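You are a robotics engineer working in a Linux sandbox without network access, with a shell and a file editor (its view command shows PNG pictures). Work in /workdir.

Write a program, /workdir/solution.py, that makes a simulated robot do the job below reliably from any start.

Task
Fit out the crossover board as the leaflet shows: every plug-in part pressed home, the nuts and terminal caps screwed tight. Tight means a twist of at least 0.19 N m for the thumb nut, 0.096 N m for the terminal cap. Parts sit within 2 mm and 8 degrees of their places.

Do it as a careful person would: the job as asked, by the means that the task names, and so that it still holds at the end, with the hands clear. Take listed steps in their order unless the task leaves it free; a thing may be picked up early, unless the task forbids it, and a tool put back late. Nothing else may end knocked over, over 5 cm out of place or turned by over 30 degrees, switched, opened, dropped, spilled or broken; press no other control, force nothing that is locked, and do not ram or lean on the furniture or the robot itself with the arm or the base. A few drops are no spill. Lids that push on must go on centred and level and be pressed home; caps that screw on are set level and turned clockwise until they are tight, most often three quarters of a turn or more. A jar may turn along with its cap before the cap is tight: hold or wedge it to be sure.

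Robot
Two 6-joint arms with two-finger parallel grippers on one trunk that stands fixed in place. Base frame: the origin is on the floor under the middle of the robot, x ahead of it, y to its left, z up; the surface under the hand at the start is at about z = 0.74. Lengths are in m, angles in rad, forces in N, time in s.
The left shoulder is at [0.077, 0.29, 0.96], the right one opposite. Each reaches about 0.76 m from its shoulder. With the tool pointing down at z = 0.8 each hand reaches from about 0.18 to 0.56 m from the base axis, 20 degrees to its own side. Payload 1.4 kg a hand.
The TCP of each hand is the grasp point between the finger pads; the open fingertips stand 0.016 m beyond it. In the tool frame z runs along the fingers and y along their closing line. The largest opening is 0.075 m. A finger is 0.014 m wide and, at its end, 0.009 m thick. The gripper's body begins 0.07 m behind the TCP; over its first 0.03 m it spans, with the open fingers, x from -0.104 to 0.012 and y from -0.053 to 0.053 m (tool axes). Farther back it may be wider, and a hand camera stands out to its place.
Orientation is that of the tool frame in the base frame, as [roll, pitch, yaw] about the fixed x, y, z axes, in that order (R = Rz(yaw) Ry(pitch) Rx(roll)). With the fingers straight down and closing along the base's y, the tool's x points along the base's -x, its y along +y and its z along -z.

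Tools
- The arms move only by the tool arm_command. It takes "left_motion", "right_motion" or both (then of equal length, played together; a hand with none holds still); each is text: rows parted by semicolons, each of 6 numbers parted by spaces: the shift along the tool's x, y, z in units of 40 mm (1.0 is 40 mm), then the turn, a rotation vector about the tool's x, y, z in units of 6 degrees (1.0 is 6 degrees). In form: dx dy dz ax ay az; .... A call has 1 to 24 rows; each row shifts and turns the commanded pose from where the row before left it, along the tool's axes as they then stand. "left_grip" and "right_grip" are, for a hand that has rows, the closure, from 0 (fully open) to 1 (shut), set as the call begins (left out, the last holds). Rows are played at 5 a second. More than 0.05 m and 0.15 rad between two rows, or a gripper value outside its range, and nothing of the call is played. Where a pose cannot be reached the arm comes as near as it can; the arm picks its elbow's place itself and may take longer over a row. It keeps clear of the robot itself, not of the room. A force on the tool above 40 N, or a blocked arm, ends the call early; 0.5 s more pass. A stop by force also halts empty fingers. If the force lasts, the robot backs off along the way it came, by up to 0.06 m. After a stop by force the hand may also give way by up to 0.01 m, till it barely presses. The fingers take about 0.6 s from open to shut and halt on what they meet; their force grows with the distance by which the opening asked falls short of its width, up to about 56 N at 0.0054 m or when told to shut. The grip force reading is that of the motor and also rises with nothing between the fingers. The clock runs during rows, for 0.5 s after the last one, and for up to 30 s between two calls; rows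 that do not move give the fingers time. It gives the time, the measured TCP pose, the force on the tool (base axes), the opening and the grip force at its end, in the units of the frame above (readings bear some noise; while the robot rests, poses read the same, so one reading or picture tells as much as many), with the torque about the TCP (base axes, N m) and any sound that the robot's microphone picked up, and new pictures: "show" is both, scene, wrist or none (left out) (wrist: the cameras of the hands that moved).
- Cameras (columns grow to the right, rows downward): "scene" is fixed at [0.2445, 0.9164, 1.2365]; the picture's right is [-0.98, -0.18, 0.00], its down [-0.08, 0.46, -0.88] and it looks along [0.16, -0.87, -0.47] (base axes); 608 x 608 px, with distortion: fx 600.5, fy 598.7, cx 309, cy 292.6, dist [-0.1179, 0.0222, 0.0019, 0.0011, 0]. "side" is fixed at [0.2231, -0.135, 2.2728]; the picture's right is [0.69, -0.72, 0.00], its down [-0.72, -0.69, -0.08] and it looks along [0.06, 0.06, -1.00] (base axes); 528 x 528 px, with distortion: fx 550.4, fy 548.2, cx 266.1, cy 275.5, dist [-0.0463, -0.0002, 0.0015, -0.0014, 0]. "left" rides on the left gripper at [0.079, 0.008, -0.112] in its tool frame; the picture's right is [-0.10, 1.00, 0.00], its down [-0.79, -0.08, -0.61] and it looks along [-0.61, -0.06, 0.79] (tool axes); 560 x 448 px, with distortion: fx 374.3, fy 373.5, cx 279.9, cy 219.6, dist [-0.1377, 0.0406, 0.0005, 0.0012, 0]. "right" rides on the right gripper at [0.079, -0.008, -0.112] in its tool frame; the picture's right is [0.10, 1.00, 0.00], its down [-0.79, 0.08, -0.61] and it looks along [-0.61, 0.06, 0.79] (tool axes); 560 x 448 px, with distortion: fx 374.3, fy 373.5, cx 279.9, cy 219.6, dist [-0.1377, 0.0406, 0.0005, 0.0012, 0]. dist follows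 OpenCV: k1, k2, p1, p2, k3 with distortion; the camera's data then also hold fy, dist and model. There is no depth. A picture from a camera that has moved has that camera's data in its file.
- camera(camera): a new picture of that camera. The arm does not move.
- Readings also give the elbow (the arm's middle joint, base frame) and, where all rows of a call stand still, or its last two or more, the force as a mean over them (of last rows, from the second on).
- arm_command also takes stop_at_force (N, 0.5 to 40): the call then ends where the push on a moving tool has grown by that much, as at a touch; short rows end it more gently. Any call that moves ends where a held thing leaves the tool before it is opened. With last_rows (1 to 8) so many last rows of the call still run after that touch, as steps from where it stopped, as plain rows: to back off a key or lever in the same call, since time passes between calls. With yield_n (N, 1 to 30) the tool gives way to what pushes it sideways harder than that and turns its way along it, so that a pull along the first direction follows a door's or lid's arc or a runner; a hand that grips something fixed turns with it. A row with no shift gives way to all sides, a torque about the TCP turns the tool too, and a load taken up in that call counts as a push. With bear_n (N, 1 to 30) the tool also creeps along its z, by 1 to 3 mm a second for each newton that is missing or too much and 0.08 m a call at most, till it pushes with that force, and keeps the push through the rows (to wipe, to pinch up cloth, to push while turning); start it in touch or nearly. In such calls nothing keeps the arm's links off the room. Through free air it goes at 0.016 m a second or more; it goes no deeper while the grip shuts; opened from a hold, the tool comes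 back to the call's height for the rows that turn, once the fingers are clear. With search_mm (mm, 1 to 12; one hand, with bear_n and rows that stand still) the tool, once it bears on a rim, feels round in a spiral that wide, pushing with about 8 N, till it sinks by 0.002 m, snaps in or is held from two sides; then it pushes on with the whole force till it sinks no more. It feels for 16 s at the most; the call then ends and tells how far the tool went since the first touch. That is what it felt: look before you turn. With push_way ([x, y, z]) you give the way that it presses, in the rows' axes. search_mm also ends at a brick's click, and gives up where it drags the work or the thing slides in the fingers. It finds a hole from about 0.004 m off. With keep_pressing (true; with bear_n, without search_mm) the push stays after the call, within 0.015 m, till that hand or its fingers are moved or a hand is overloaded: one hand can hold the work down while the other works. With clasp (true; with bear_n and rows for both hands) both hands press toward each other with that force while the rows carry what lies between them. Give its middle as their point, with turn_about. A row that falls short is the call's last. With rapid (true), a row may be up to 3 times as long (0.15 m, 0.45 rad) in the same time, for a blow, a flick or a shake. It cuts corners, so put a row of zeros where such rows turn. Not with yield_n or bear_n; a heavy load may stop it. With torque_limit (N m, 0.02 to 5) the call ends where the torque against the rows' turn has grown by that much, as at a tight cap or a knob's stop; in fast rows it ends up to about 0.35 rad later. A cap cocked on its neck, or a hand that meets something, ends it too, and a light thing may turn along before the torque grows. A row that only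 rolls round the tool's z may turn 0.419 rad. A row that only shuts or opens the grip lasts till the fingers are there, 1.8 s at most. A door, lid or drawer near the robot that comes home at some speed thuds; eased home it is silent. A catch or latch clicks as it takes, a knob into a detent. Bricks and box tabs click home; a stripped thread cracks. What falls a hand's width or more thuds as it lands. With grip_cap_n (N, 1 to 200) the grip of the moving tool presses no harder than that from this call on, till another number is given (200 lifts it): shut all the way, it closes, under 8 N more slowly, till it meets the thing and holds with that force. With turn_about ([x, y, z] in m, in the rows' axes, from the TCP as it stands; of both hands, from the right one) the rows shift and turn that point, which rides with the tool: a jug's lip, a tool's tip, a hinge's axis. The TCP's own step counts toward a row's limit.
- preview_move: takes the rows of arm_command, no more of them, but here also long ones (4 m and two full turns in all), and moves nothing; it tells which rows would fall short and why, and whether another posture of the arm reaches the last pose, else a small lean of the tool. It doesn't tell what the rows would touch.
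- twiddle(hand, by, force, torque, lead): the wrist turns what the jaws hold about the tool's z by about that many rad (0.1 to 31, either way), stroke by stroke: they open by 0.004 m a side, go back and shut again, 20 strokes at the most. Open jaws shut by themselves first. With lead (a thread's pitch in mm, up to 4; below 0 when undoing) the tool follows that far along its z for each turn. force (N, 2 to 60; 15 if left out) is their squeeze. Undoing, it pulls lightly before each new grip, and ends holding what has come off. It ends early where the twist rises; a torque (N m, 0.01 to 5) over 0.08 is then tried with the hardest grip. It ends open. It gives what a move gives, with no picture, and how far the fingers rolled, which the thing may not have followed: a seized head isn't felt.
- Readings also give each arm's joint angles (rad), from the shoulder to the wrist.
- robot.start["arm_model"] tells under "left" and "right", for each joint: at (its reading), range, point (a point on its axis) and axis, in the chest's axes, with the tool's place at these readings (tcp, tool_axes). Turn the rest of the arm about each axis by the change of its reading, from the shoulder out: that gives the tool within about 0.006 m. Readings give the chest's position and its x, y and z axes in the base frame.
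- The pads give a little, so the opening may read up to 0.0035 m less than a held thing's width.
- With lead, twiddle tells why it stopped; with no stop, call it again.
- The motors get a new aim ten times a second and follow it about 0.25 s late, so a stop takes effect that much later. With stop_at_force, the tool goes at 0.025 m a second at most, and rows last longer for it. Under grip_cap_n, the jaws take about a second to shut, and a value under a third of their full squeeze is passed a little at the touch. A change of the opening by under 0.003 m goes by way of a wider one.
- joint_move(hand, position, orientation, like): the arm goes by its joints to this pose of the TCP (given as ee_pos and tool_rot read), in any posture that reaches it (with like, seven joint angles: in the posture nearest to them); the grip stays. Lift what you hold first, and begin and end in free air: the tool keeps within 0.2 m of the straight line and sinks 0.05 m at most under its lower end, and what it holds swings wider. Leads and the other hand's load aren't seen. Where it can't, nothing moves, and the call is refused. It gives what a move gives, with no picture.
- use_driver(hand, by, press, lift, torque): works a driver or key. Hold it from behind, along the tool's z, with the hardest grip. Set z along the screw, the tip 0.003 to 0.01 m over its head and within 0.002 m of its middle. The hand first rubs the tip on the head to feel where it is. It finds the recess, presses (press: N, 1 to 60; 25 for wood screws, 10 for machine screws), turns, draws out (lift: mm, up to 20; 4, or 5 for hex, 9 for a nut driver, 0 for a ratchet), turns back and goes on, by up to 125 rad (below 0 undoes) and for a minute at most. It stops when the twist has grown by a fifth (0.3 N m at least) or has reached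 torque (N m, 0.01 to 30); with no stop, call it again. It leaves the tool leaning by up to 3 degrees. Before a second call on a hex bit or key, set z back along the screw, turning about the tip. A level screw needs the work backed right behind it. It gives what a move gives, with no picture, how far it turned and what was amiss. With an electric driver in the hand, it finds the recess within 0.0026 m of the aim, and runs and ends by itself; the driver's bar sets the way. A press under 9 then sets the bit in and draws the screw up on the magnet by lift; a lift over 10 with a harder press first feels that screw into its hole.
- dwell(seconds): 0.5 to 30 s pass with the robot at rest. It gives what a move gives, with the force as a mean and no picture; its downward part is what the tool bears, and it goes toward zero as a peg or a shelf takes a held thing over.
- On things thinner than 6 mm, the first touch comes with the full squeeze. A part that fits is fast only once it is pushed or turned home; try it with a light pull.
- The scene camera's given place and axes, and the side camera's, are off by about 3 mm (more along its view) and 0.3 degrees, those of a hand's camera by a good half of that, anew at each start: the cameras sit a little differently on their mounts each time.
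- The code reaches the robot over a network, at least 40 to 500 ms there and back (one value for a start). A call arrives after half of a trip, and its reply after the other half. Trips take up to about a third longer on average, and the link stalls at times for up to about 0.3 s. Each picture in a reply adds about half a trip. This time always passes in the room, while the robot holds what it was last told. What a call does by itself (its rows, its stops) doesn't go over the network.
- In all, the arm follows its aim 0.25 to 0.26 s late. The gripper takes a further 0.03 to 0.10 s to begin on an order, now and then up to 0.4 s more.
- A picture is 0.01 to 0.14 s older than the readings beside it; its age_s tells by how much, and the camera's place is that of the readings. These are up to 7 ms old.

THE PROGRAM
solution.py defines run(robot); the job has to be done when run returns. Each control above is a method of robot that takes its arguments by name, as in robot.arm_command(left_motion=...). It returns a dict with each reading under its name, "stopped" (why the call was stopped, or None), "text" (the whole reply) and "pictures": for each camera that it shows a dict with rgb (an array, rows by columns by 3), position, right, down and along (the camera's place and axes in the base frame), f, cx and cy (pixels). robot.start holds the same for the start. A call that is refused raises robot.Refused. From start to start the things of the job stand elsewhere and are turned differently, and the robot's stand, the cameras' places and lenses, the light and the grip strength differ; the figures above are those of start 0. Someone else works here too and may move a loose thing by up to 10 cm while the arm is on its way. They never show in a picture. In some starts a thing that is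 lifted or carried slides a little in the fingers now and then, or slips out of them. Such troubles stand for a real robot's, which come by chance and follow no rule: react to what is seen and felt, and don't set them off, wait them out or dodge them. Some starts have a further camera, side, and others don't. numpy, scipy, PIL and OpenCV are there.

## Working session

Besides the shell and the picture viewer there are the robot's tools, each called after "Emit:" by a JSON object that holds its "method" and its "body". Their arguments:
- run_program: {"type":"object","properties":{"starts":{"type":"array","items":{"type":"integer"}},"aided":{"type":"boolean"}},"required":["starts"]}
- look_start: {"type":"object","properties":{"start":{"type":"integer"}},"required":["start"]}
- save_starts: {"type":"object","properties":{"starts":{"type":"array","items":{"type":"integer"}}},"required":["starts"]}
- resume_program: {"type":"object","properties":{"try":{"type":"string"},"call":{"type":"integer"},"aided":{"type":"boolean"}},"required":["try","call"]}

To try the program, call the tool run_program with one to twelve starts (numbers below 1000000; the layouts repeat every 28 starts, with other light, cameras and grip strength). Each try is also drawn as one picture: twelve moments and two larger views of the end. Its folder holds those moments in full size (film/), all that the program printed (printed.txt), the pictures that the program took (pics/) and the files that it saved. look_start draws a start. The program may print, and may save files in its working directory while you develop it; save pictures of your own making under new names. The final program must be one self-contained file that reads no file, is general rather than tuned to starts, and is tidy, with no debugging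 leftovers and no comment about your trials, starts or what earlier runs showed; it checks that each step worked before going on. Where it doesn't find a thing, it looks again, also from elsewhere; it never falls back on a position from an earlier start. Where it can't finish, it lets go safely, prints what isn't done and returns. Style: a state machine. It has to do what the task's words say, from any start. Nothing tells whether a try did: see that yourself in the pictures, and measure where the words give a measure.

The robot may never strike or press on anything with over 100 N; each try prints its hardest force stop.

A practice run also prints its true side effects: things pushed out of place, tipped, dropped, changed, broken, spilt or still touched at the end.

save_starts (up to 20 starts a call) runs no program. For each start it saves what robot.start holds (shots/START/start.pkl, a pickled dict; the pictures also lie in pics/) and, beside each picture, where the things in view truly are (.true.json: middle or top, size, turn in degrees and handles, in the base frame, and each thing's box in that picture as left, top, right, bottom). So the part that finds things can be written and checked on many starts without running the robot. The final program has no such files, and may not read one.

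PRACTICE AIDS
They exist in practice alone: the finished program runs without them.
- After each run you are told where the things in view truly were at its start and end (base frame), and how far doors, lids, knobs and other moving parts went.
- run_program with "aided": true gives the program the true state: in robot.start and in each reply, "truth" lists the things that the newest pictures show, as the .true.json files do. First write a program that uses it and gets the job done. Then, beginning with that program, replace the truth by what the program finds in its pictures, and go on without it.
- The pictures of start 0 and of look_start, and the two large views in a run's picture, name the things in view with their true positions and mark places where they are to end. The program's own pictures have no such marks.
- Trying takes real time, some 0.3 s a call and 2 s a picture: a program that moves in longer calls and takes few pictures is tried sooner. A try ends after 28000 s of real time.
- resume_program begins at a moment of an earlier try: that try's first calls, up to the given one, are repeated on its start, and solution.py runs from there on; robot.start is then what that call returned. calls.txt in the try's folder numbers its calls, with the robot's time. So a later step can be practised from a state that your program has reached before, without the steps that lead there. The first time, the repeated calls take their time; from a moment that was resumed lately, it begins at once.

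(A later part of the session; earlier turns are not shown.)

```bash
cd /workdir; cat src/h_rig.py src/i_move.py
```

```text
from g_space import *
import re


# ----------------------------------------------------------------- the arms

STICTION = np.array([3.0, 7.0, 5.0, 4.0, 4.5, 4.5]) * 1e-3
STIFFNESS = np.array([80, 80, 80, 10, 10, 10.0])
ROW_UNITS = np.repeat([40, 6 * DEG], 3)
ROW_SHIFT, ROW_TURN = 42.0, 0.135


class Trouble(Exception):
    """A step did not work out."""


class Arm:
    """One arm: its readings, the aim that its motors hold, and what it carries.

    Adrift means that the controller has changed the aim by itself, so that it is only roughly known."""

    def __init__(self, side, calibration, reply):
        self.side, self.calibration = side, calibration
        self.joints = self.aim = inverse(inv(ARM_BASE[side]) @ read_pose(reply, side))
        self.heading = self.sense = np.zeros(6)
        self.trim = np.eye(4)
        self.load = self.clear_opening = None
        self.adrift = False
        self.read(reply)

    def read(self, reply):
        joints = inverse(inv(ARM_BASE[self.side]) @ read_pose(reply, self.side))
        self.sense = np.clip(self.sense + self.heading * np.abs(joints - self.joints) / 0.003, -1, 1)
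        self.joints, self.readings = joints, list(reply[self.side + '_joint angles'])
        self.opening = 1000 * reply[self.side + '_grip_width']
        self.squeeze = reply[self.side + '_grasp_force']
        self.force = np.array(reply.get(self.side + '_mean force', reply[self.side + '_wrist_force']), float)

    def aim_through(self, aims):
        """The rows of arm_command that take the motors through these aims."""
        aims = np.vstack([self.aim, aims])
        for step in np.diff(aims, axis=0):
            self.heading = np.where(np.abs(step) > 0.0005, np.sign(step), self.heading)
        self.aim = aims[-1]
        poses = forward(aims)
        rows = untwist(inv(poses[:-1]) @ poses[1:]) / ROW_UNITS
        return ';'.join(' '.join(f'{value:.6f}' for value in row) for row in rows)

    @property
    def pose(self):
        return self.calibration.tool(self.side, self.joints, self.sense) @ self.trim

    @property
    def has_lost_load(self):
        return bool(self.load) and self.opening < 4

    @property
    def mount(self):
        return self.calibration.arms[self.side]['mount']

    @property
    def hand(self):
        return Hand(self.pose, self.opening)

    def solve(self, pose):
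        return self.calibration.joints(self.side, pose @ inv(self.trim))

    def tool(self, joints):
        return self.calibration.tool(self.side, joints)

    @property
    def foot(self):
        return self.calibration.arms[self.side]['foot']

    def posture(self, joints):
        """The angles that the joints truly have at these readings."""
        return inverse(inv(self.foot) @ self.tool(joints))

    def leeway(self, joints):
        """How far the joints keep from the ends of their ranges, both as read and truly."""
        return np.minimum(joint_room(joints), joint_room(self.posture(joints)) + 0.02)

    def links(self, joints):
        return place_balls(self.foot, link_balls(self.posture(joints)))

    def balls(self, joints, opening=None):
        """The whole arm, with what it carries, as balls."""
        hand = hand_balls(self.opening if opening is None else opening)
        if self.load:
            hand = np.vstack([hand, place_balls(self.load.in_hand, part_balls(self.load.kind))])
        return np.concatenate([self.links(joints), place_balls(self.tool(joints), hand)], -2)

    def can_take(self, joints, room=0.05):
        """Whether the joints are in range, with the hand clear of its own arm."""
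        fine = joint_room(joints) > room
        fine[fine] = self.leeway(joints[fine]) > room
        links = link_balls(joints[fine])
        fine[fine] = ((ball_gaps(place_balls(forward(joints[fine]), BODY_BALLS[[0, 2, -1]]), links[:, :6]) > 5)
                      & (links[:, 6, 0] * np.cos(joints[fine][:, 0]) + links[:, 6, 1] * np.sin(joints[fine][:, 0]) > 90))
        return fine

    def strain(self, joints, point, force, torque=(0, 0, 0)):
        """How far beyond the joints the motors have to aim for a force (N) at a point of the tool, and a torque (N m)."""
        poses = self.tool(joints[..., None, :] + 1e-4 * np.vstack([np.zeros(6), np.eye(6)])) @ shift(point)
        moves = untwist(inv(poses[..., :1, :, :]) @ poses[..., 1:, :, :]) / 1e-4
        axes = np.swapaxes(poses[..., 0, :3, :3], -1, -2)
        wrench = np.concatenate([axes @ np.multiply(force, 1e-3)[..., None], axes @ np.asarray(torque, float)[..., None]], -2)
        return (moves @ wrench)[..., 0] / STIFFNESS

    def sag(self, joints):
        """How far beyond the joints the motors have to aim to bear what the hand holds."""
        if not (self.load and self.load.kind.weight):
            return 0 * joints
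        return self.strain(joints, self.load.in_hand[:3, 3], self.load.kind.weight * EZ)

    @property
    def slack(self):
        """By how much friction, or a touch, keeps the joints from the aim."""
        return self.aim - self.joints - self.sag(self.joints)

    def aims(self, path):
        """Aims that draw the joints along the path in spite of their friction and their load."""
        slack, aims = np.clip(self.slack, -2 * STICTION, 2 * STICTION), []
        for joints, step in zip(path, np.diff(np.vstack([self.joints, path]), axis=0)):
            slack = np.clip(slack + 1.5 * step, np.minimum(slack, -STICTION), np.maximum(slack, STICTION))
            aims.append(joints + slack)
        return np.array(aims) + self.sag(path)


def pace(paths, speed=1.0):
    """Dense joint paths of any lengths as rows of one length that start and end gently."""
    fine = np.linspace(0, 1, 100)

    def at(path, shares):
        return np.stack([np.interp(shares, np.linspace(0, 1, len(path)), column) for column in path.T], -1)

    effort = 1e-6
    for path in paths.values():
        poses = forward(at(path, fine))
        steps = untwist(inv(poses[:-1]) @ poses[1:])
        effort = np.maximum(effort, np.maximum(norm(steps[:, :3]) / ROW_SHIFT, norm(steps[:, 3:]) / ROW_TURN))
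    spent = np.concatenate([[0], np.cumsum(effort)])
    count = int(spent[-1] / speed * 1.1 + 1.7)
    weights = np.minimum(1, 0.5 * np.minimum(np.arange(count) + 1.2, count - np.arange(count)))
    shares = np.interp(np.cumsum(weights) / weights.sum() * spent[-1], spent, fine)
    return {key: at(path, shares) for key, path in paths.items()}


class Rig:
    """Both arms, moved and read in the board frame."""

    def __init__(self, robot):
        self.robot = robot
        self.calibration = Calibration()
        self.sounds = []
        self.arms = [Arm(side, self.calibration, robot.start) for side in SIDES]

    def other(self, arm):
        return self.arms[1 - self.arms.index(arm)]

    def call(self, tool, **arguments):
        reply = getattr(self.robot, tool)(**arguments)
        for arm in self.arms:
            arm.read(reply)
        self.sounds += re.findall(r'\w+', ' '.join(re.findall('heard:(.*)', reply['text'])))
        return reply

    def play(self, aims, grips=None, hold=0, show='none', **options):
        """Send the motors through the aims; grips are openings in mm. Only a torque limit may end the move early."""
        aims = {arm: np.vstack([rows] + [rows[-1:]] * hold) for arm, rows in aims.items()}
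        count = len(next(iter(aims.values())))
        for first in range(0, count, 24):
            arguments = {arm.side + '_grip': float(np.clip(1 - opening / OPEN, 0, 1)) for arm, opening in (grips or {}).items()}
            before = {arm: arm.aim for arm in aims}
            for arm, rows in aims.items():
                arguments[arm.side + '_motion'] = arm.aim_through(rows[first:first + 24])
            try:
                reply = self.call('arm_command', show=show if first + 24 >= count else 'none', **arguments, **options)
            except self.robot.Refused as refusal:
                for arm in aims:
                    arm.aim = before[arm]
                raise Trouble(f'a move was refused: {refusal}')
            for arm in aims:
                arm.adrift |= bool(reply['stopped']) or f'{arm.side} hand out of reach' in reply['text']
            if reply['stopped']:
                for arm in aims:
                    arm.aim = arm.joints.copy()
                if not ('torque_limit' in options and any(why in reply['stopped'] for why in ('torque grew', 'left the tool'))):
                    raise Trouble('a move was ' + reply['stopped'])
                break
        if any(arm.has_lost_load for arm in self.arms):
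            raise Trouble('the part has slipped out of the fingers')
        return reply

    def anchor(self, arm):
        """Give an arm that is adrift, and in free air, a known aim again."""
        if arm.adrift:
            aim = arm.joints + arm.sag(arm.joints)
            pose = ARM_BASE[arm.side] @ forward(aim)
            try:
                self.call('joint_move', hand=arm.side, position=(pose[:3, 3] / 1000).tolist(), like=arm.readings,
                          orientation=Rotation.from_matrix(pose[:3, :3]).as_euler('xyz').tolist())
                arm.aim, arm.adrift = aim, False
            except self.robot.Refused:
                arm.aim = aim + np.clip(arm.slack, -2 * STICTION, 2 * STICTION)

    def follow(self, paths, speed=1.0, **options):
        """Move the arms together along joint paths."""
        rows = pace({arm: np.vstack([arm.joints, path]) for arm, path in paths.items()}, speed)
        return self.play({arm: arm.aims(path) for arm, path in rows.items()}, **options)

    def press(self, arm, point, force, torque=(0, 0, 0), rows=3, **options):
        """Stay put, and build up a force at a point of the tool, and a torque."""
        goal = arm.joints + arm.strain(arm.joints, point, force, torque)
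        return self.play({arm: np.linspace(arm.aim, goal, rows + 1)[1:]}, hold=2, **options)

    def line(self, arm, pose):
        path = arm.solve(between(arm.pose, pose, 8))
        if arm.leeway(path).min() < -0.02:
            raise Trouble('a pose is out of reach')
        return path

    def slide(self, arm, pose, speed=0.3, **options):
        """Move the tool on a straight line."""
        return self.follow({arm: self.line(arm, pose)}, speed, **options)

    def settle(self, arm, pose):
        """Nudge the fingertips, by a few mm at a time, to where the tool pose puts them; returns the miss that is left."""
        for allowed in (1, 1, 1.5, 3, np.inf):
            miss = apply(pose, FINGER_TIP * EZ) - apply(arm.pose, FINGER_TIP * EZ)
            if norm(miss) < allowed:
                return miss
            step = arm.solve(shift(0.8 * miss / max(norm(miss) / 4, 1)) @ arm.pose) - arm.solve(arm.pose)
            against = np.clip(arm.slack, -STICTION, STICTION) * (arm.slack * step < 0)
            self.play({arm: (arm.aim + step - against)[None]}, hold=1)

    def grip(self, arm, opening, **options):
        return self.play({arm: arm.aim[None]}, {arm: opening}, **options)

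    def view(self, arm, picture):
        view = View(picture, arm.pose @ arm.mount)
        view.free = hand_mask(view, arm.mount, arm.opening + 2 * bool(arm.load))
        view.cover(np.vstack([arm.links(arm.joints)[:6], self.other(arm).balls(self.other(arm).joints)]))
        view.hands = [each.hand for each in self.arms]
        return view

    def learn(self, arm, view, solids):
        """Look for the board in a fresh view; where it shows, improve the calibration and the view's pose."""
        calibration, side = self.calibration, arm.side
        if view.sees(view.project(PRINT_LINES[:, 2])).sum() < 14:
            return False
        found = track_board(view, solids, np.clip(2 * calibration.doubt(side, arm.joints), 1.5, 8))
        if found is None:
            return False
        pose, information = found[:2]
        calibration.add(side, arm.joints, arm.sense, pose, information)
        calibration.fit(1)
        expected = calibration.camera(side, arm.joints, arm.sense) @ PIVOT
        gain = np.linalg.solve(information + np.linalg.inv(3 * calibration.MISFIT), information)
        view.pose = expected @ twist(gain @ untwist(inv(expected) @ pose @ PIVOT)) @ inv(PIVOT)
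        arm.trim = inv(calibration.tool(side, arm.joints, arm.sense)) @ view.pose @ inv(arm.mount)
        view.hands = [each.hand for each in self.arms]
        return True
from h_rig import *
from itertools import islice


# ------------------------------------------------------- moving about the bench

PARKED = {side: inverse(inv(ARM_BASE[side]) @ downward([310, 445 * sign, 1000], 0.3 * sign, 0.25))
          for side, sign in zip(SIDES, (1, -1))}
TRAVEL_GAP = 14.0


class NoWay(Trouble):
    """The arms cannot get to where they are wanted."""


class Part:
    """A part, with its pose on the bench or in a hand.

    The score tells how well pictures bear the pose out; rough means that only its whereabouts are known."""

    def __init__(self, kind, pose, score=0.0, rough=False):
        self.kind, self.pose, self.score, self.rough = kind, pose, score, rough
        self.sure = self.pins_known = False
        self.in_hand = self.place = None
        self.failures = 0

    @property
    def upright(self):
        return self.pose[2, 2] > 0.9

    @property
    def solids(self):
        kind = self.kind
        if self.rough:
            return [Solid(shift(self.pose[:3, 3]), [norm(kind.half[1:]) + 3] * 2 + [kind.half.max() + 5], True)]
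        body = Solid(self.pose, kind.half, kind.round)
        if not kind.pitch or self.place:
            return [body]
        pins = self.pose @ shift([0, 0, -kind.half[2] - PIN_LENGTH / 2])
        return [body, Solid(pins, [1, kind.pitch / 2 + 1, PIN_LENGTH / 2])]


class Mover(Rig):
    """The rig, with what it knows of the things around it."""

    def __init__(self, robot):
        super().__init__(robot)
        self.parts = []
        self.backdrop = [BACK_OF_BENCH]
        self.random = np.random.default_rng(0)

    def things(self, skip=None):
        """What stands on the board and the table."""
        return FITTINGS + [solid for part in self.parts if part is not skip and part.in_hand is None for solid in part.solids]

    def obstacles(self, skip=None):
        beam = Solid(self.calibration.arms['base'] @ BEAM.pose, BEAM.half)
        return [TABLE_TOP, beam] + self.backdrop + BOARD + RAILS + self.things(skip)

    def room(self, arm, joints, opening=None, skip=None):
        """How far the arm keeps from the obstacles at each set of joint angles."""
        return gaps(arm.balls(joints, opening)[..., 1:, :], self.obstacles(skip))

    @staticmethod
    def room_between(a, a_joints, b, b_joints):
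        """How far two arms keep from each other."""
        a_balls, b_balls, links = a.balls(a_joints), b.balls(b_joints), len(LINK_BALLS) + 2
        return np.min([hand_gaps(a_balls, b.tool(b_joints), b.opening), hand_gaps(b_balls, a.tool(a_joints), a.opening),
                       ball_gaps(a_balls[..., :links, :], b_balls[..., :links, :]) - 10], 0)

    def backed(self, arm, joints, back):
        return np.clip(self.calibration.joints(arm.side, arm.tool(joints) @ shift([0, 0, -back])), JOINT_LOW, JOINT_HIGH)

    def raised(self, arm, joints, height):
        lifted = self.calibration.joints(arm.side, shift([0, 0, height]) @ arm.tool(joints))
        return lifted if arm.leeway(lifted) > 0.02 else np.clip(joints + np.array([0, -1.5, 1, 0, 0, 0]) * height / 400,
                                                                JOINT_LOW + 0.03, JOINT_HIGH - 0.03)

    def routes(self, arm, goal, opening=None):
        """Joint paths to the goal that keep clear of the obstacles, the plainest first."""
        start = arm.joints
        leave, arrive = self.backed(arm, start, 60), self.backed(arm, goal, 60)
        detours = [[], [arrive], [leave], [leave, arrive]]
        for height in (50, 110):
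            up, over = self.raised(arm, start, height), self.raised(arm, goal, height)
            detours += [[self.raised(arm, (start + goal) / 2, height)], [up], [over], [up, over]]
        detours += [[leave, PARKED[arm.side], arrive], [up, PARKED[arm.side], over]]
        detours += [[up, (up + over) / 2 + self.random.normal(0, 0.4, 6), over] for _ in range(25)]
        for detour in detours:
            path = interpolate([start] + detour + [goal])
            if arm.can_take(path[2:-2], -0.03).all():
                room = self.room(arm, path, opening)
                if keeps_clear(room, TRAVEL_GAP):
                    yield path

    def travel(self, goals, grips=None, **options):
        """Take one arm or both to joint angles; an arm without a goal makes way if it has to."""
        grips = grips or {}
        goals = {arm: goals.get(arm, arm.joints) for arm in self.arms} | goals
        moving = [arm for arm in self.arms if goals[arm] is not arm.joints]
        openings = {arm: max(arm.opening, grips.get(arm, 0)) for arm in self.arms}
        paths = {arm: next(self.routes(arm, goals[arm], openings[arm]), None) for arm in moving}
        if any(path is None for path in paths.values()):
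            raise NoWay('there is no clear way')
        if not self.pass_each_other(paths):
            idle = self.other(moving[0]) if len(moving) == 1 else None
            aside = {idle: next(self.routes(idle, PARKED[idle.side]), idle.joints[None])} if idle else {}
            if not (idle and self.pass_each_other(paths | aside)):
                return self.travel_in_turn({arm: goals[arm] for arm in moving}, grips, **options)
            paths |= aside
        return self.run_paths(paths, grips, **options)

    def run_paths(self, paths, grips=None, **options):
        for arm in paths:
            self.anchor(arm)
            arm.trim = np.eye(4)
        reply = self.follow(paths, grips={arm: grips[arm] for arm in grips or {} if arm in paths}, hold=1, **options)
        for arm, path in paths.items():
            miss = norm((forward(arm.joints) - forward(path[-1]))[:3, 3])
            arm.adrift |= miss > 10
            if miss > 20:
                raise Trouble('an arm has been held up on its way')
        return reply

    def pass_each_other(self, paths):
        rows = pace({arm: paths.get(arm, np.array([arm.joints] * 2)) for arm in self.arms}, 0.6)
        a, b = (np.vstack([arm.joints, rows[arm]]) for arm in self.arms)
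        return keeps_clear(self.room_between(self.arms[0], a, self.arms[1], b), 20)

    def travel_in_turn(self, goals, grips, **options):
        """Park whichever arm is in the way, then move one arm after the other."""
        waiting, reply = list(goals), None
        unparked = [arm for arm in self.arms[::-1] if arm not in goals] + waiting[::-1]
        while waiting:
            moves = [(arm, goals[arm], waiting) for arm in waiting] + [(arm, PARKED[arm.side], unparked) for arm in unparked]
            for arm, goal, queue in moves:
                others = [each for each in waiting if each is not arm]
                blocked = self.room_between(arm, goal, self.other(arm), self.other(arm).joints) < 2
                if blocked or (queue is unparked and arm in goals and arm not in waiting):
                    continue
                routes = islice(self.routes(arm, goal, max(arm.opening, grips.get(arm, 0))), 14)
                path = next((path for path in routes if self.pass_each_other({arm: path})), None)
                if path is not None:
                    last = queue is waiting and not others
                    reply = self.run_paths({arm: path}, grips, **(options if last else {}))
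                    queue.remove(arm)
                    break
            else:
                raise NoWay("the arms are in each other's way")
        return reply

    def picture(self, camera, reply=None):
        """The camera's picture in the reply, or else a new one."""
        return (reply or {}).get('pictures', {}).get(camera) or self.robot.camera(camera=camera)['pictures'][camera]

    def look(self, arm, reply=None):
        view = self.view(arm, self.picture(arm.side, reply))
        carried = [Solid(each.pose @ each.load.in_hand, each.load.kind.half + 2, each.load.kind.round)
                   for each in self.arms if each.load]
        self.learn(arm, view, self.things() + carried + [self.other(arm).hand] * self.are_close())
        return view

    def are_close(self):
        return bool(norm(self.arms[0].pose[:3, 3] - self.arms[1].pose[:3, 3]) < 330)

    def viewpoints(self, arm, target, distances=(180, 240), elevations=(55, 88), apart_from=(), aims=(2, 19), count=1):
        """Joint angles at which the hand's camera has the target ahead of its fingers, the nearest first."""
        draw = lambda low, high: self.random.uniform(low, high, 3000)
        bearing = turn(2, draw(-np.pi, np.pi)) @ turn(1, (90 + draw(*elevations)) * DEG)
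        cameras = (shift(target) @ bearing @ shift(-draw(*distances)[:, None] * EZ) @ turn(2, draw(-np.pi, np.pi))
                   @ turn(0, -draw(*aims) * DEG))
        joints = self.calibration.joints(arm.side, cameras @ inv(arm.mount))
        cost = norm((joints - arm.joints) * [2, 2, 1.5, 1, 1, 0.7]) + 0.004 * norm(cameras[:, :3, 3] - target)
        cost += 2 * np.maximum(0.6 + (cameras @ inv(arm.mount))[:, 2, 2], 0)
        for view in apart_from:
            cost += 6 * np.maximum(0.55 - norm(unit(view.eye - target) + bearing[:, :3, 2]), 0)
        order = np.flatnonzero(arm.can_take(joints, 0.06 if self.calibration.sightings[arm.side] else 0.3))
        order, found = order[np.argsort(cost[order])], []
        for batch in (order[:8], order[8:80]):
            if len(batch) and len(found) < count:
                found += list(joints[batch[self.room(arm, joints[batch], None if arm.load else OPEN) > 20]])
        return found[:count]

    def look_from(self, arm, joints):
        return self.look(arm, self.go_alone(arm, joints, None if arm.load else OPEN))

    def go_alone(self, arm, joints, opening=None):
        """Take an arm to joint angles and a picture from there, with the other arm out of the way."""
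        idle = self.other(arm)
        goals = {arm: joints} | ({idle: PARKED[idle.side]} if np.abs(idle.joints - PARKED[idle.side]).max() > 0.1 else {})
        return self.travel(goals, {arm: opening} if opening else {}, show='wrist' if len(goals) == 1 else 'none')


def keeps_clear(room, gap):
    """Whether a path keeps the gap, or near its ends at least no less than the ends themselves."""
    steps = np.arange(len(room))
    return bool(np.all(room >= np.minimum(gap, np.minimum(room[0] + steps, room[-1] + steps[::-1]) - 1.5)))
```

```bash
cd /workdir; cat src/j_grasp.py src/g_space.py
```

```text
from i_move import *
import heapq
from functools import partial


# ------------------------------------------------------------------- grasps
# A grasp is the tool's pose in the part's frame.

APPROACH = 42.0
MARGINS = (7.0, 4.5, 3.0)
PASSING_COST = 4.0
PICK_TILTS = np.array([-40, -30, -20, -11, -5, 0, 5, 11, 20, 30, 40])


class Grasps:
    """A set of grasps of one kind of part, each with the width held and a cost."""

    def __init__(self, kind, poses, cost=None):
        self.kind, self.poses = kind, poses
        x, y, z = np.abs(poses[:, :3, 1]).T
        across = kind.size[0] * np.hypot(x, y) if kind.round else kind.size[0] * x + kind.size[1] * y
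        self.width = across + z * (kind.size[2] + PIN_LENGTH * bool(kind.pitch))
        self.cost = np.zeros(len(poses)) if cost is None else cost

    def __len__(self):
        return len(self.poses)

    def __getitem__(self, which):
        return Grasps(self.kind, self.poses[which], self.cost[which])

    def plus(self, cost):
        """The grasps that stay possible when a further cost is added, the cheapest first."""
        total = self.cost + cost
        return Grasps(self.kind, self.poses, total)[np.argsort(total)[:np.isfinite(total).sum()]]

    def firmness(self):
        """The area (mm2) of the part's flank that lies well inside the pads."""
        half = self.kind.half
        low, high = self.kind.flank
        up, across = np.linspace(low + 0.5, high - 0.5, 12), np.linspace(-0.9, 0.9, 1 if self.kind.round else 8)
        breadth = np.full(len(self), 5.0) if self.kind.round else half[:2].sum() - self.width / 2
        sideways = np.cross(self.poses[:, :3, 1], EZ) * (breadth * (not self.kind.round))[:, None]
        points = (up[:, None, None] * EZ + across[:, None] * sideways[:, None, None]).reshape(len(self), -1, 3)
        x, _, z = np.moveaxis(apply(inv(self.poses), points), -1, 0)
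        depth = np.min([7 - np.abs(x), FINGER_TIP - z, z + 8], 0)
        return np.clip(depth / 3, 0, 1).mean(1) * 2 * (high - low) * breadth

    def tip_heights(self):
        """How far the fingers stay above the part's bottom."""
        return apply(self.poses, FINGER_POINTS)[..., 2].min(1) + self.kind.half[2]

    def varied(self, count):
        """The cheapest few for each direction of the tool and each height of the fingertips on a plug-in part."""
        heights = np.round((self.poses[:, 2, 3] + FINGER_TIP * self.poses[:, 2, 2]) / 3) * bool(self.kind.pitch)
        return self.first_of(np.c_[np.round(self.poses[:, :3, 1:3].reshape(-1, 6), 2), heights], count)

    def first_of(self, keys, count=1):
        """The cheapest few for each row of keys, the cheapest first."""
        group = np.unique(keys + 0.0, axis=0, return_inverse=True)[1].ravel()
        order = np.lexsort((self.cost, group))
        return self[order[np.arange(len(order)) - np.searchsorted(group[order], group[order]) < count]].plus(0)


def grasp_family(kind, closings, approach, tilts, offsets, depth_step):
    """Grasps that close along the given axes and come from near the given direction, all in the part's frame."""
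    reach = norm(kind.half)
    places = shift([[x, 0, z] for x in offsets for z in np.arange(-reach - 12, reach - 8, depth_step)])
    turns = np.array([frame(np.cross(closing, approach), approach - closing * (closing @ approach), np.zeros(3))
                      for closing in closings])
    grasps = Grasps(kind, ((turns[:, None] @ turn(1, np.array(tilts) * DEG))[:, :, None] @ places).reshape(-1, 4, 4))
    firmness = grasps.firmness()
    return grasps.plus(np.where(firmness > 24, (150 if kind is CAN else 60) / (firmness + 1), np.inf))


def closing_axes(kind, count):
    angles = np.arange(count if kind.round else 4) * 2 * np.pi / (count if kind.round else 4)
    return np.stack([np.cos(angles), np.sin(angles), 0 * angles], -1)


def from_above(grasps):
    """Those grasps that leave the foot of an upright part free, and bear on its middle."""
    heights, middle = grasps.tip_heights(), apply(grasps.poses, np.array([[0, 0, 8.0]]))[:, 0, :2]
    return grasps.plus(np.where(heights > 2.4, ramp(heights, 4.5, 2) + 0.01 * norm(middle) ** 2, np.inf))


@lru_cache(None)
def head_grasps(kind):
    """Grasps with which a part may be fitted; for a part without pins, all close along its y."""
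    closings, offsets = (closing_axes(kind, 36), (-4, 0, 4)) if kind.pitch else ([EY], (0,))
    return from_above(grasp_family(kind, closings, -EZ, (-35, -25, -12, 0, 12, 25, 35), offsets, 1.0)).varied(1)


@lru_cache(None)
def passing_grasps(kind):
    """Grasps from the sides and from below, for a hand that holds a part only until the other takes it back."""
    families = [grasp_family(kind, closing_axes(kind, 8), -EZ, tilts, offsets, 1.5)
                for tilts, offsets in (((90, 270), np.array([1.5, 4.5]) - kind.half[2]), ((180,), (0,)))]
    poses, cost = (np.concatenate([getattr(family, name) for family in families]) for name in ('poses', 'cost'))
    return Grasps(kind, poses, cost).plus(0.02 * np.sum(poses[:, :3, 2] * poses[:, :3, 3], -1) + 0.5).varied(1)


def square_grasps(part):
    """Grasps from above that close squarely on the flanks of a loose part."""
    kind, down = part.kind, -part.pose[2, :3]
    if kind.round and abs(down[2]) < 0.8:
        closings = np.outer([1, -1], unit(np.cross(down, EZ)))
    else:
        closings = [axis for axis in closing_axes(kind, 24) if abs(axis @ down) < 0.75]
    grasps = grasp_family(kind, closings, down, PICK_TILTS, range(-12, 13, 3) if len(closings) < 5 else (0,), 1.0)
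    return from_above(grasps) if part.upright and not kind.pitch else grasps


def makeshift_grasps(part, lean=0.0):
    """Grasps from above that close in any direction, lean off the level; good enough to move a part to a better place."""
    kind = part.kind
    turns = downward(part.pose[:3, 3], np.arange(0, 360, 10)[:, None] * DEG, PICK_TILTS * DEG).reshape(-1, 4, 4)
    turns = inv(part.pose) @ turns @ turn(0, lean)
    turns = turns @ shift(np.outer(turns[:, 2, 1], [0, -PIN_LENGTH / 2 * bool(kind.pitch), 0]))
    poses = (turns[:, None] @ shift([[x, 0, z] for x in (-6, -3, 0, 3, 6) for z in np.arange(-22, -5, 1.5)])).reshape(-1, 4, 4)
    line = np.linspace(-0.8, 0.8, 4)
    x, y, z = np.moveaxis(apply(inv(poses), np.stack(np.meshgrid(line, line, line), -1).reshape(-1, 3) * kind.half), -1, 0)
    between = np.clip(np.minimum(8.5 - np.abs(x), FINGER_TIP - z) / 3, 0, 1)
    held = 2 * np.prod(kind.size) ** (2 / 3) * np.minimum(*[(between * (side * (y - y.mean(1, keepdims=True)) > 0)).mean(1) for side in (1, -1)])
    along = np.abs(poses[:, :3, 1])
    square = np.maximum(np.hypot(along[:, 0], along[:, 1]), along[:, 2]) if kind.round else along.max(1)
    return Grasps(kind, poses).plus(np.where(held > 50, 200 / (held + 1) + 7 * (1 - square) + 0.7 * along[:, 2], np.inf))


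def open_balls(openings):
    """The hand as balls, for each of the openings."""
    return hand_balls(0) + np.multiply.outer(np.minimum(openings, OPEN), hand_balls(1) - hand_balls(0))


def hands_apart(kind, grasp, others):
    """How far two hands keep from each other when the part goes from the grasp to each of the others."""
    width = Grasps(kind, grasp[None]).width[0]
    relative = inv(grasp) @ others.poses
    room = np.full(len(others), -1.0)
    for taken in np.unique(others.width.round()):
        which = np.flatnonzero(others.width.round() == taken)
        gap = np.full(len(which), np.inf)
        for giver, taker, back in ((width, taken + 2 * MARGINS[1], 0), (width + 2 * MARGINS[2], taken, 0),
                                   (width, taken + 2 * MARGINS[1], 15), (width + 2 * MARGINS[2], taken, -15)):
            live = gap > 1
            poses = shift([0, 0, -min(back, 0)]) @ relative[which[live]] @ shift([0, 0, -max(back, 0)])
            gap[live] = np.minimum(gap[live], hands_gap(poses, giver, taker))
        room[which] = gap
    return room


def takers(kind, grasp, choices):
    """Those of the choices with which the other hand can take a part over from the grasp."""
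    choices = choices[choices.poses[:, :3, 2] @ grasp[:3, 2] < 0.45]
    room = hands_apart(kind, grasp, choices)
    choices = choices.plus(np.where(room > 1.5, 4 / np.maximum(room, 1) + 2 * ramp(room, 3, 1.5), np.inf))
    return choices.first_of(np.round(choices.poses[:, :3, 1:3].reshape(-1, 6), 2))


class Planner(Mover):
    """Chooses how to take a part, and how to pass it between the hands until one can fit it."""

    def posture_cost(self, arm, tools, lift):
        """What speaks against each tool pose; infinite if it is out of reach, also when lifted or drawn back."""
        joints = self.calibration.joints(arm.side, np.stack([tools, shift([0, 0, lift]) @ tools, tools @ shift([0, 0, -APPROACH])]))
        leeway = arm.leeway(joints).min(0)
        fine = (leeway > 0.04) & (tools[:, 2, 2] < -0.6)
        fine[fine] = arm.can_take(joints[0, fine], 0.04)
        cost = 0.04 / np.maximum(leeway, 0.01) + 2.5 * ramp(joints[0, :, 2], 0.85, 0.4)
        return np.where(fine, cost + 5 * (1 + tools[:, 2, 2]), np.inf)

    def room_cost(self, arm, tools, openings, skip=None, backs=(0, 8, 20, APPROACH)):
        """What speaks against the room that the hand has on its way in; only the fingertips may go down to the table."""
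        obstacles, room = self.obstacles(skip), np.full(len(tools), 8.0)
        balls = open_balls(openings)
        padded = balls + np.clip(0.08 * (6 - balls[..., 2:3]), 0, 6) * [0, 0, 0, 1]
        for back in backs:
            live = np.flatnonzero(room > 1)
            poses = tools[live] @ shift([0, 0, -back])
            there = place_balls(poses, padded[live])
            room[live] = np.min([room[live], gaps(there, obstacles[2:], 8.0), 5 * gaps(there, obstacles[:1], 2.0),
                                 self.beam_room(arm, poses, balls[live])], 0)
        live = np.flatnonzero(room > 1)
        room[live] *= gaps(arm.links(self.calibration.joints(arm.side, tools[live]))[:, 1:], obstacles) > 8
        return np.where(room > 1, 1.5 / np.maximum(room, 1), np.inf)

    def beam_room(self, arm, tools, balls):
        """How far the hand keeps from the robot's own beam, both truly and by the readings that its controller goes by."""
        true, room = inv(self.calibration.arms['base']) @ tools, np.full(len(tools), np.inf)
        near = true[:, 0, 3] < 320
        read = ARM_BASE[arm.side] @ forward(self.calibration.joints(arm.side, tools[near]))
        room[near] = np.minimum(*[gaps(place_balls(poses, balls[near]), [BEAM], 8.0) for poses in (true[near], read)])
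        return room

    def stand_cost(self, arm, tools, openings, lift, skip=None):
        cost = self.posture_cost(arm, tools, lift)
        live = np.isfinite(cost)
        cost[live] += self.room_cost(arm, tools[live], np.broadcast_to(openings, cost.shape)[live], skip)
        return cost

    def can_press(self, arm, tools, openings):
        """Whether the motors can aim as far beyond each tool pose as it takes to press a part home."""
        joints = self.calibration.joints(arm.side, shift([0, 0, PIN_LENGTH / 2]) @ tools)
        aims = joints + arm.strain(joints, FINGER_TIP * EZ, [0, 0, -20])
        return (joint_room(aims) > 0) & (self.beam_room(arm, arm.tool(aims), open_balls(openings)) > 0)

    def margins(self, arm, part, grasps):
        """How much wider than the part the fingers may be on each side (zero if not at all), and the cost of that."""
        margin, cost = np.zeros(len(grasps)), np.full(len(grasps), np.inf)
        for each in MARGINS:
            todo = np.flatnonzero(margin == 0)
            cost[todo] = self.room_cost(arm, part.pose @ grasps.poses[todo], grasps.width[todo] + 2 * each, part) + 3 / each
            margin[todo[np.isfinite(cost[todo])]] = each
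        return margin, cost

    def pick_grasps(self, arm, part, grasps):
        """Those of the grasps with which the arm can take a loose part up."""
        tips = apply(part.pose @ grasps.poses, np.array([[-7, 0, FINGER_TIP], [7, 0, FINGER_TIP]]))
        grasps = grasps[tips[..., 2].min(1) > TABLE + 0.5]
        grasps = grasps.plus(self.posture_cost(arm, part.pose @ grasps.poses, 30))
        grasps = grasps[np.isfinite(self.room_cost(arm, part.pose @ grasps.poses, grasps.width + 2 * MARGINS[2], part, (0,)))]
        grasps = grasps.varied(3)[:600]
        return grasps.plus(self.margins(arm, part, grasps)[1] + self.random.uniform(0, 1.5 * part.failures, len(grasps)))

    def fitting(self, arm, place, grasps):
        """For each grasp: the cost of fitting a part with it, the part's pose for that, and how far it can be screwed."""
        kind = place.kind
        turns = np.arange(0, 360, 180 if kind.pitch else 7.5) * DEG
        poses = place.pose @ turn(2, turns)
        tools = (poses @ grasps.poses[:, None]).reshape(-1, 4, 4)
        openings = np.repeat(grasps.width, len(turns)) + 2 * MARGINS[0 if kind.torque else 2]
        cost = self.stand_cost(arm, tools, openings, place.lift + 15)
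        if kind.pitch:
            live = np.flatnonzero(np.isfinite(cost))
            cost[live[~self.can_press(arm, tools[live], openings[live])]] = np.inf
        cost = cost.reshape(len(grasps), len(turns))
        spans = np.zeros(cost.shape)
        if kind.torque:
            free = np.array([np.roll(np.isfinite(cost), steps, 1) for steps in range(1, 28)])
            spans = np.cumprod(free, 0).sum(0) * turns[1]
            cost = np.where(spans > 0.7, cost + 8 / np.maximum(spans, 0.7), np.inf)
        best = np.arange(len(grasps)), cost.argmin(1)
        return cost[best], poses[best[1]], spans[best]

    def fitting_grasps(self, arm, place):
        grasps = head_grasps(place.kind)
        grasps = grasps.plus(self.fitting(arm, place, grasps)[0])[:700]
        if place.kind.pitch:
            return grasps
        poses = turn(2, np.arange(0, 360, 30) * DEG) @ grasps.poses[:, None]
        return Grasps(place.kind, poses.reshape(-1, 4, 4), np.repeat(grasps.cost, 12))

    def direct_grasps(self, arm, place, grasps):
        """Those of the grasps with which the arm can go on to fit the part itself."""
        grasps = grasps[grasps.poses[:, 2, 2] < -0.6]
        if not place.kind.pitch:
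            grasps = grasps.first_of(np.round(grasps.poses[:, 2], 1))
        grasps = grasps[:80]
        return grasps.plus(self.fitting(arm, place, grasps)[0])

    def meetings(self, giver, grasp, taken, back=APPROACH):
        """Joint angles at which the giver offers a part in mid-air, and at which the other hand waits, back mm short of
        its pose taken; that may be a stack of poses to choose from."""
        taker = self.other(giver)
        middle = self.calibration.arms['base'][1, 3]
        spots = self.random.uniform([-70, middle - 130, 75], [70, middle + 130, 230], (6000, 3))
        parts = twist(np.c_[spots, Rotation.random(6000, self.random).as_rotvec()])
        tools = np.stack([parts @ grasp, parts @ taken])
        tools = tools[:, np.all(tools[..., 2, 2] < 0.35, 0)]
        cost, stands = 0.002 * tools[0, :, 2, 3], []
        for arm, poses in zip((giver, taker), tools):
            joints = self.calibration.joints(arm.side, np.stack([poses, poses @ shift([0, 0, -back])]))
            room = arm.leeway(joints).min(0)
            cost += np.where(room > 0.08, 0.08 / np.maximum(room, 0.08) + 0.15 * norm(joints[0] - arm.joints), np.inf)
            stands.append(joints)
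        order = np.argsort(cost)[:min(np.isfinite(cost).sum(), 48)]
        for best in np.split(order, [6, 18]):
            (give, leave), (take, wait) = stands[0][:, best], stands[1][:, best]
            fine = giver.can_take(give) & taker.can_take(take) & (ball_gaps(giver.links(give), taker.links(take)) > 20)
            for arm, joints in ((giver, give), (giver, leave), (taker, take), (taker, wait)):
                fine &= self.room(arm, joints) > 20
            fine &= hand_gaps(giver.links(give), taker.tool(take), 40) > 15
            fine &= hand_gaps(taker.links(take), giver.tool(give), 40) > 15
            yield from zip(give[fine], wait[fine])

    def plan_way(self, place, starts, most=3):
        """The cheapest chain of (arm, grasp) from one of the arms' start grasps to a grasp that fits the part, with
        most handovers at most, and its cost."""
        kind, queue = place.kind, []
        finals = {arm: self.fitting_grasps(arm, place) for arm in self.arms} if most else {}
        least = {arm: grasps.cost.min(initial=np.inf) for arm, grasps in finals.items()}

        def add(cost, way, arm, grasps, done):
            ahead = 0 if done else 2.5 + min(PASSING_COST + least[self.other(arm)], 2 * PASSING_COST + 2.5 + least[arm])
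            for grasp, more in zip(grasps.poses, grasps.cost):
                if np.isfinite(ahead):
                    heapq.heappush(queue, (cost + more + ahead, self.random.random(), cost + more, way + [(arm, grasp)], done))

        for arm, grasps in starts.items():
            add(0, [], arm, self.direct_grasps(arm, place, grasps)[:1], True)
            if most:
                add(0, [], arm, grasps.varied(1)[:60], False)
        for _ in range(150):
            if not queue:
                break
            *_, cost, way, done = heapq.heappop(queue)
            arm, grasp = way[-1]
            if done and all(next(self.meetings(a, g, h), None) for (a, g), (_, h) in zip(way, way[1:])):
                return way, cost
            if not done:
                taker = self.other(arm)
                add(cost + PASSING_COST, way, taker, takers(kind, grasp, finals[taker])[:3], True)
                if len(way) < most:
                    add(cost + PASSING_COST, way, taker, takers(kind, grasp, passing_grasps(kind))[:4], False)
        return None, np.inf

    def best_way(self, part, place):
        """The chain of (arm, grasp) that takes a loose part to its place, if there is one."""
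        starts = {arm: self.pick_grasps(arm, part, square_grasps(part)) for arm in self.arms}
        return self.plan_way(place, starts, 3 * (bool(part.kind.pitch) or not part.upright))[0]

    def best_shift(self, part):
        """An arm and a grasp with which a loose part can at least be moved, or None."""
        families = [square_grasps] + [partial(makeshift_grasps, lean=lean * DEG) for lean in (0, 12, -12, 20, -20)]
        options = []
        for family in families:
            for arm in self.arms:
                grasps = self.pick_grasps(arm, part, family(part))
                options += [(cost, arm, grasp) for cost, grasp in zip(grasps.cost[:1], grasps.poses)]
            if options and min(cost for cost, *_ in options) < 4.8:
                break
        return min(options, key=lambda option: option[0])[1:] if options else None

    def free_places(self, arm, part, goal):
        """Poses in which the arm can lay its part on the open table, those with room and near the goal first."""
        kind, grasp = part.kind, inv(part.in_hand)
        spots = np.stack(np.meshgrid(np.arange(TABLE_FRONT + 20, 230, 12), np.arange(-500, 540, 12), TABLE + 8), -1).reshape(-1, 3)
        radius = kind.half[0] if kind.round and not kind.pitch else norm(kind.half[1:]) + 4
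        room = gaps(np.c_[spots, np.full(len(spots), radius)][:, None], self.obstacles()[2:], 35)
        room = np.minimum(room, 3 * (spots[:, 0] - TABLE_FRONT - radius) + 10)
        cost = np.where(room > 5, 30 / np.maximum(room, 5) + 0.015 * norm((spots - goal)[:, :2]), np.inf)
        sides = [(np.eye(4), 6 * bool(kind.pitch)), (turn(0, np.pi), 5)]
        sides += [(turn(1, np.pi / 2) @ turn(2, roll), 4 * (not kind.pitch) + 3 * (abs(np.sin(roll)) > 0.5 and not kind.round))
                  for roll in np.arange(0, 360, 15 if kind.round else 90) * DEG]
        sides = [(shift([0, 0, -8 - apply(side, part_balls(kind)[:, :3])[:, 2].min()]) @ side, extra)
                 for side, extra in sides if (side @ grasp)[2, 2] < -0.6]
        for _ in range(40 * bool(sides)):
            spot = spots[np.argmin(cost)]
            if not np.isfinite(cost.min()):
                return
            cost[norm(spots - spot) < 20] = np.inf
            poses = np.concatenate([shift(spot) @ turn(2, np.arange(0, 360, 15) * DEG) @ side for side, _ in sides])
            against = self.stand_cost(arm, shift([0, 0, 1.5]) @ poses @ grasp, arm.opening + 2 * MARGINS[2], 30)
            against += np.repeat([extra for _, extra in sides], 24)
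            if against.min() < np.inf:
                yield poses[np.argmin(against)]
from f_paint import *


# --------------------------------------------------------------- free space

TABLE_TOP = block((TABLE_FRONT - 5, 900), (-1500, 1500), (TABLE - 40, TABLE))
BEAM = block((-200, 170), (-445, 445), (790, 860))
BACK_OF_BENCH = block((330, 700), (-900, 900), (TABLE, 110))
LINK_BALLS = [(0, 0.5, 42), (0, 1, 48), (1, 0.25, 40), (1, 0.5, 36), (1, 0.75, 36), (1, 1, 44), (2, 1, 40)]


def place_balls(pose, balls):
    centres = apply(pose, balls[..., :3])
    return np.concatenate([centres, np.broadcast_to(balls[..., 3:], centres.shape[:-1] + (1,))], -1)


def link_balls(joints):
    """An arm up to its wrist as balls, from the arm's base."""
    points = arm_points(joints)
    centres = [points[..., k, :] * (1 - share) + points[..., k + 1, :] * share for k, share, _ in LINK_BALLS]
    outward = -(turn(2, joints[..., 0]) @ turn(1, joints[..., 1:4].sum(-1)))[..., :3, 0]
    centres += [points[..., 3, :] + 72 * outward, 0.7 * points[..., 2, :] + 0.3 * points[..., 3, :] + 55 * outward]
    radii = np.array([ball[2] for ball in LINK_BALLS] + [44, 36])
    centres = np.stack(centres, -2)
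    return np.concatenate([centres, np.broadcast_to(radii[:, None], centres.shape[:-1] + (1,))], -1)


def part_balls(kind):
    """Points on the corners, edges and pins of a part."""
    points = body_edges(kind)[0][:, -1]
    if kind.pitch:
        points = np.vstack([points, [[0, y, -kind.half[2] - PIN_LENGTH] for y in (kind.pitch / 2, -kind.pitch / 2)]])
    return np.c_[points, np.ones(len(points))]


def gaps(balls, solids, reach=30.0):
    """The smallest distance of each set of balls from the solids, as far as reach."""
    flat = balls.reshape(-1, 4)
    best = np.full(len(flat), reach)
    low, high = (flat[:, :3] - flat[:, 3:] - reach).T.copy(), (flat[:, :3] + flat[:, 3:] + reach).T.copy()
    lowest, highest = low.min(1, initial=np.inf), high.max(1, initial=-np.inf)
    for solid in solids:
        bottom, top = solid.centre - solid.extent, solid.centre + solid.extent
        if np.all(lowest < top) and np.all(highest > bottom):
            near = np.flatnonzero((low[2] < top[2]) & (low[1] < top[1]) & (high[1] > bottom[1])
                                  & (low[0] < top[0]) & (high[0] > bottom[0]))
            best[near] = np.minimum(best[near], solid.distance(flat[near, :3]) - flat[near, 3])
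    return best.reshape(balls.shape[:-1]).min(-1, initial=reach)


def ball_gaps(a, b):
    return (norm(a[..., :, None, :3] - b[..., None, :, :3]) - a[..., :, None, 3] - b[..., None, :, 3]).min((-1, -2))


def hand_gaps(balls, pose, opening):
    """The smallest distance of each set of balls from a hand."""
    return (hand_distance(apply(inv(pose), balls[..., :3]), opening) - balls[..., 3]).min(-1)


def hands_gap(poses, opening, other_opening):
    """How far a hand keeps from the other one, for each pose of that in its own frame."""
    return np.minimum(hand_gaps(place_balls(poses, hand_balls(other_opening)), np.eye(4), opening),
                      hand_gaps(place_balls(inv(poses), hand_balls(opening)), np.eye(4), other_opening))


def interpolate(waypoints, step=0.07):
    """Joint angles in small steps along straight lines between the waypoints."""
    path = [waypoints[0][None]]
    for a, b in zip(waypoints, waypoints[1:]):
        path.append(np.linspace(a, b, int(np.max(np.abs(b - a) * [1.5, 1.5, 1.2, 0.8, 0.6, 0.4]) / step) + 2)[1:])
    return np.vstack(path)


def between(a, b, count):
    """Poses on the straight way from a to b, without a."""
    return a @ twist(np.linspace(0, 1, count + 1)[1:, None] * untwist(inv(a) @ b))
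```

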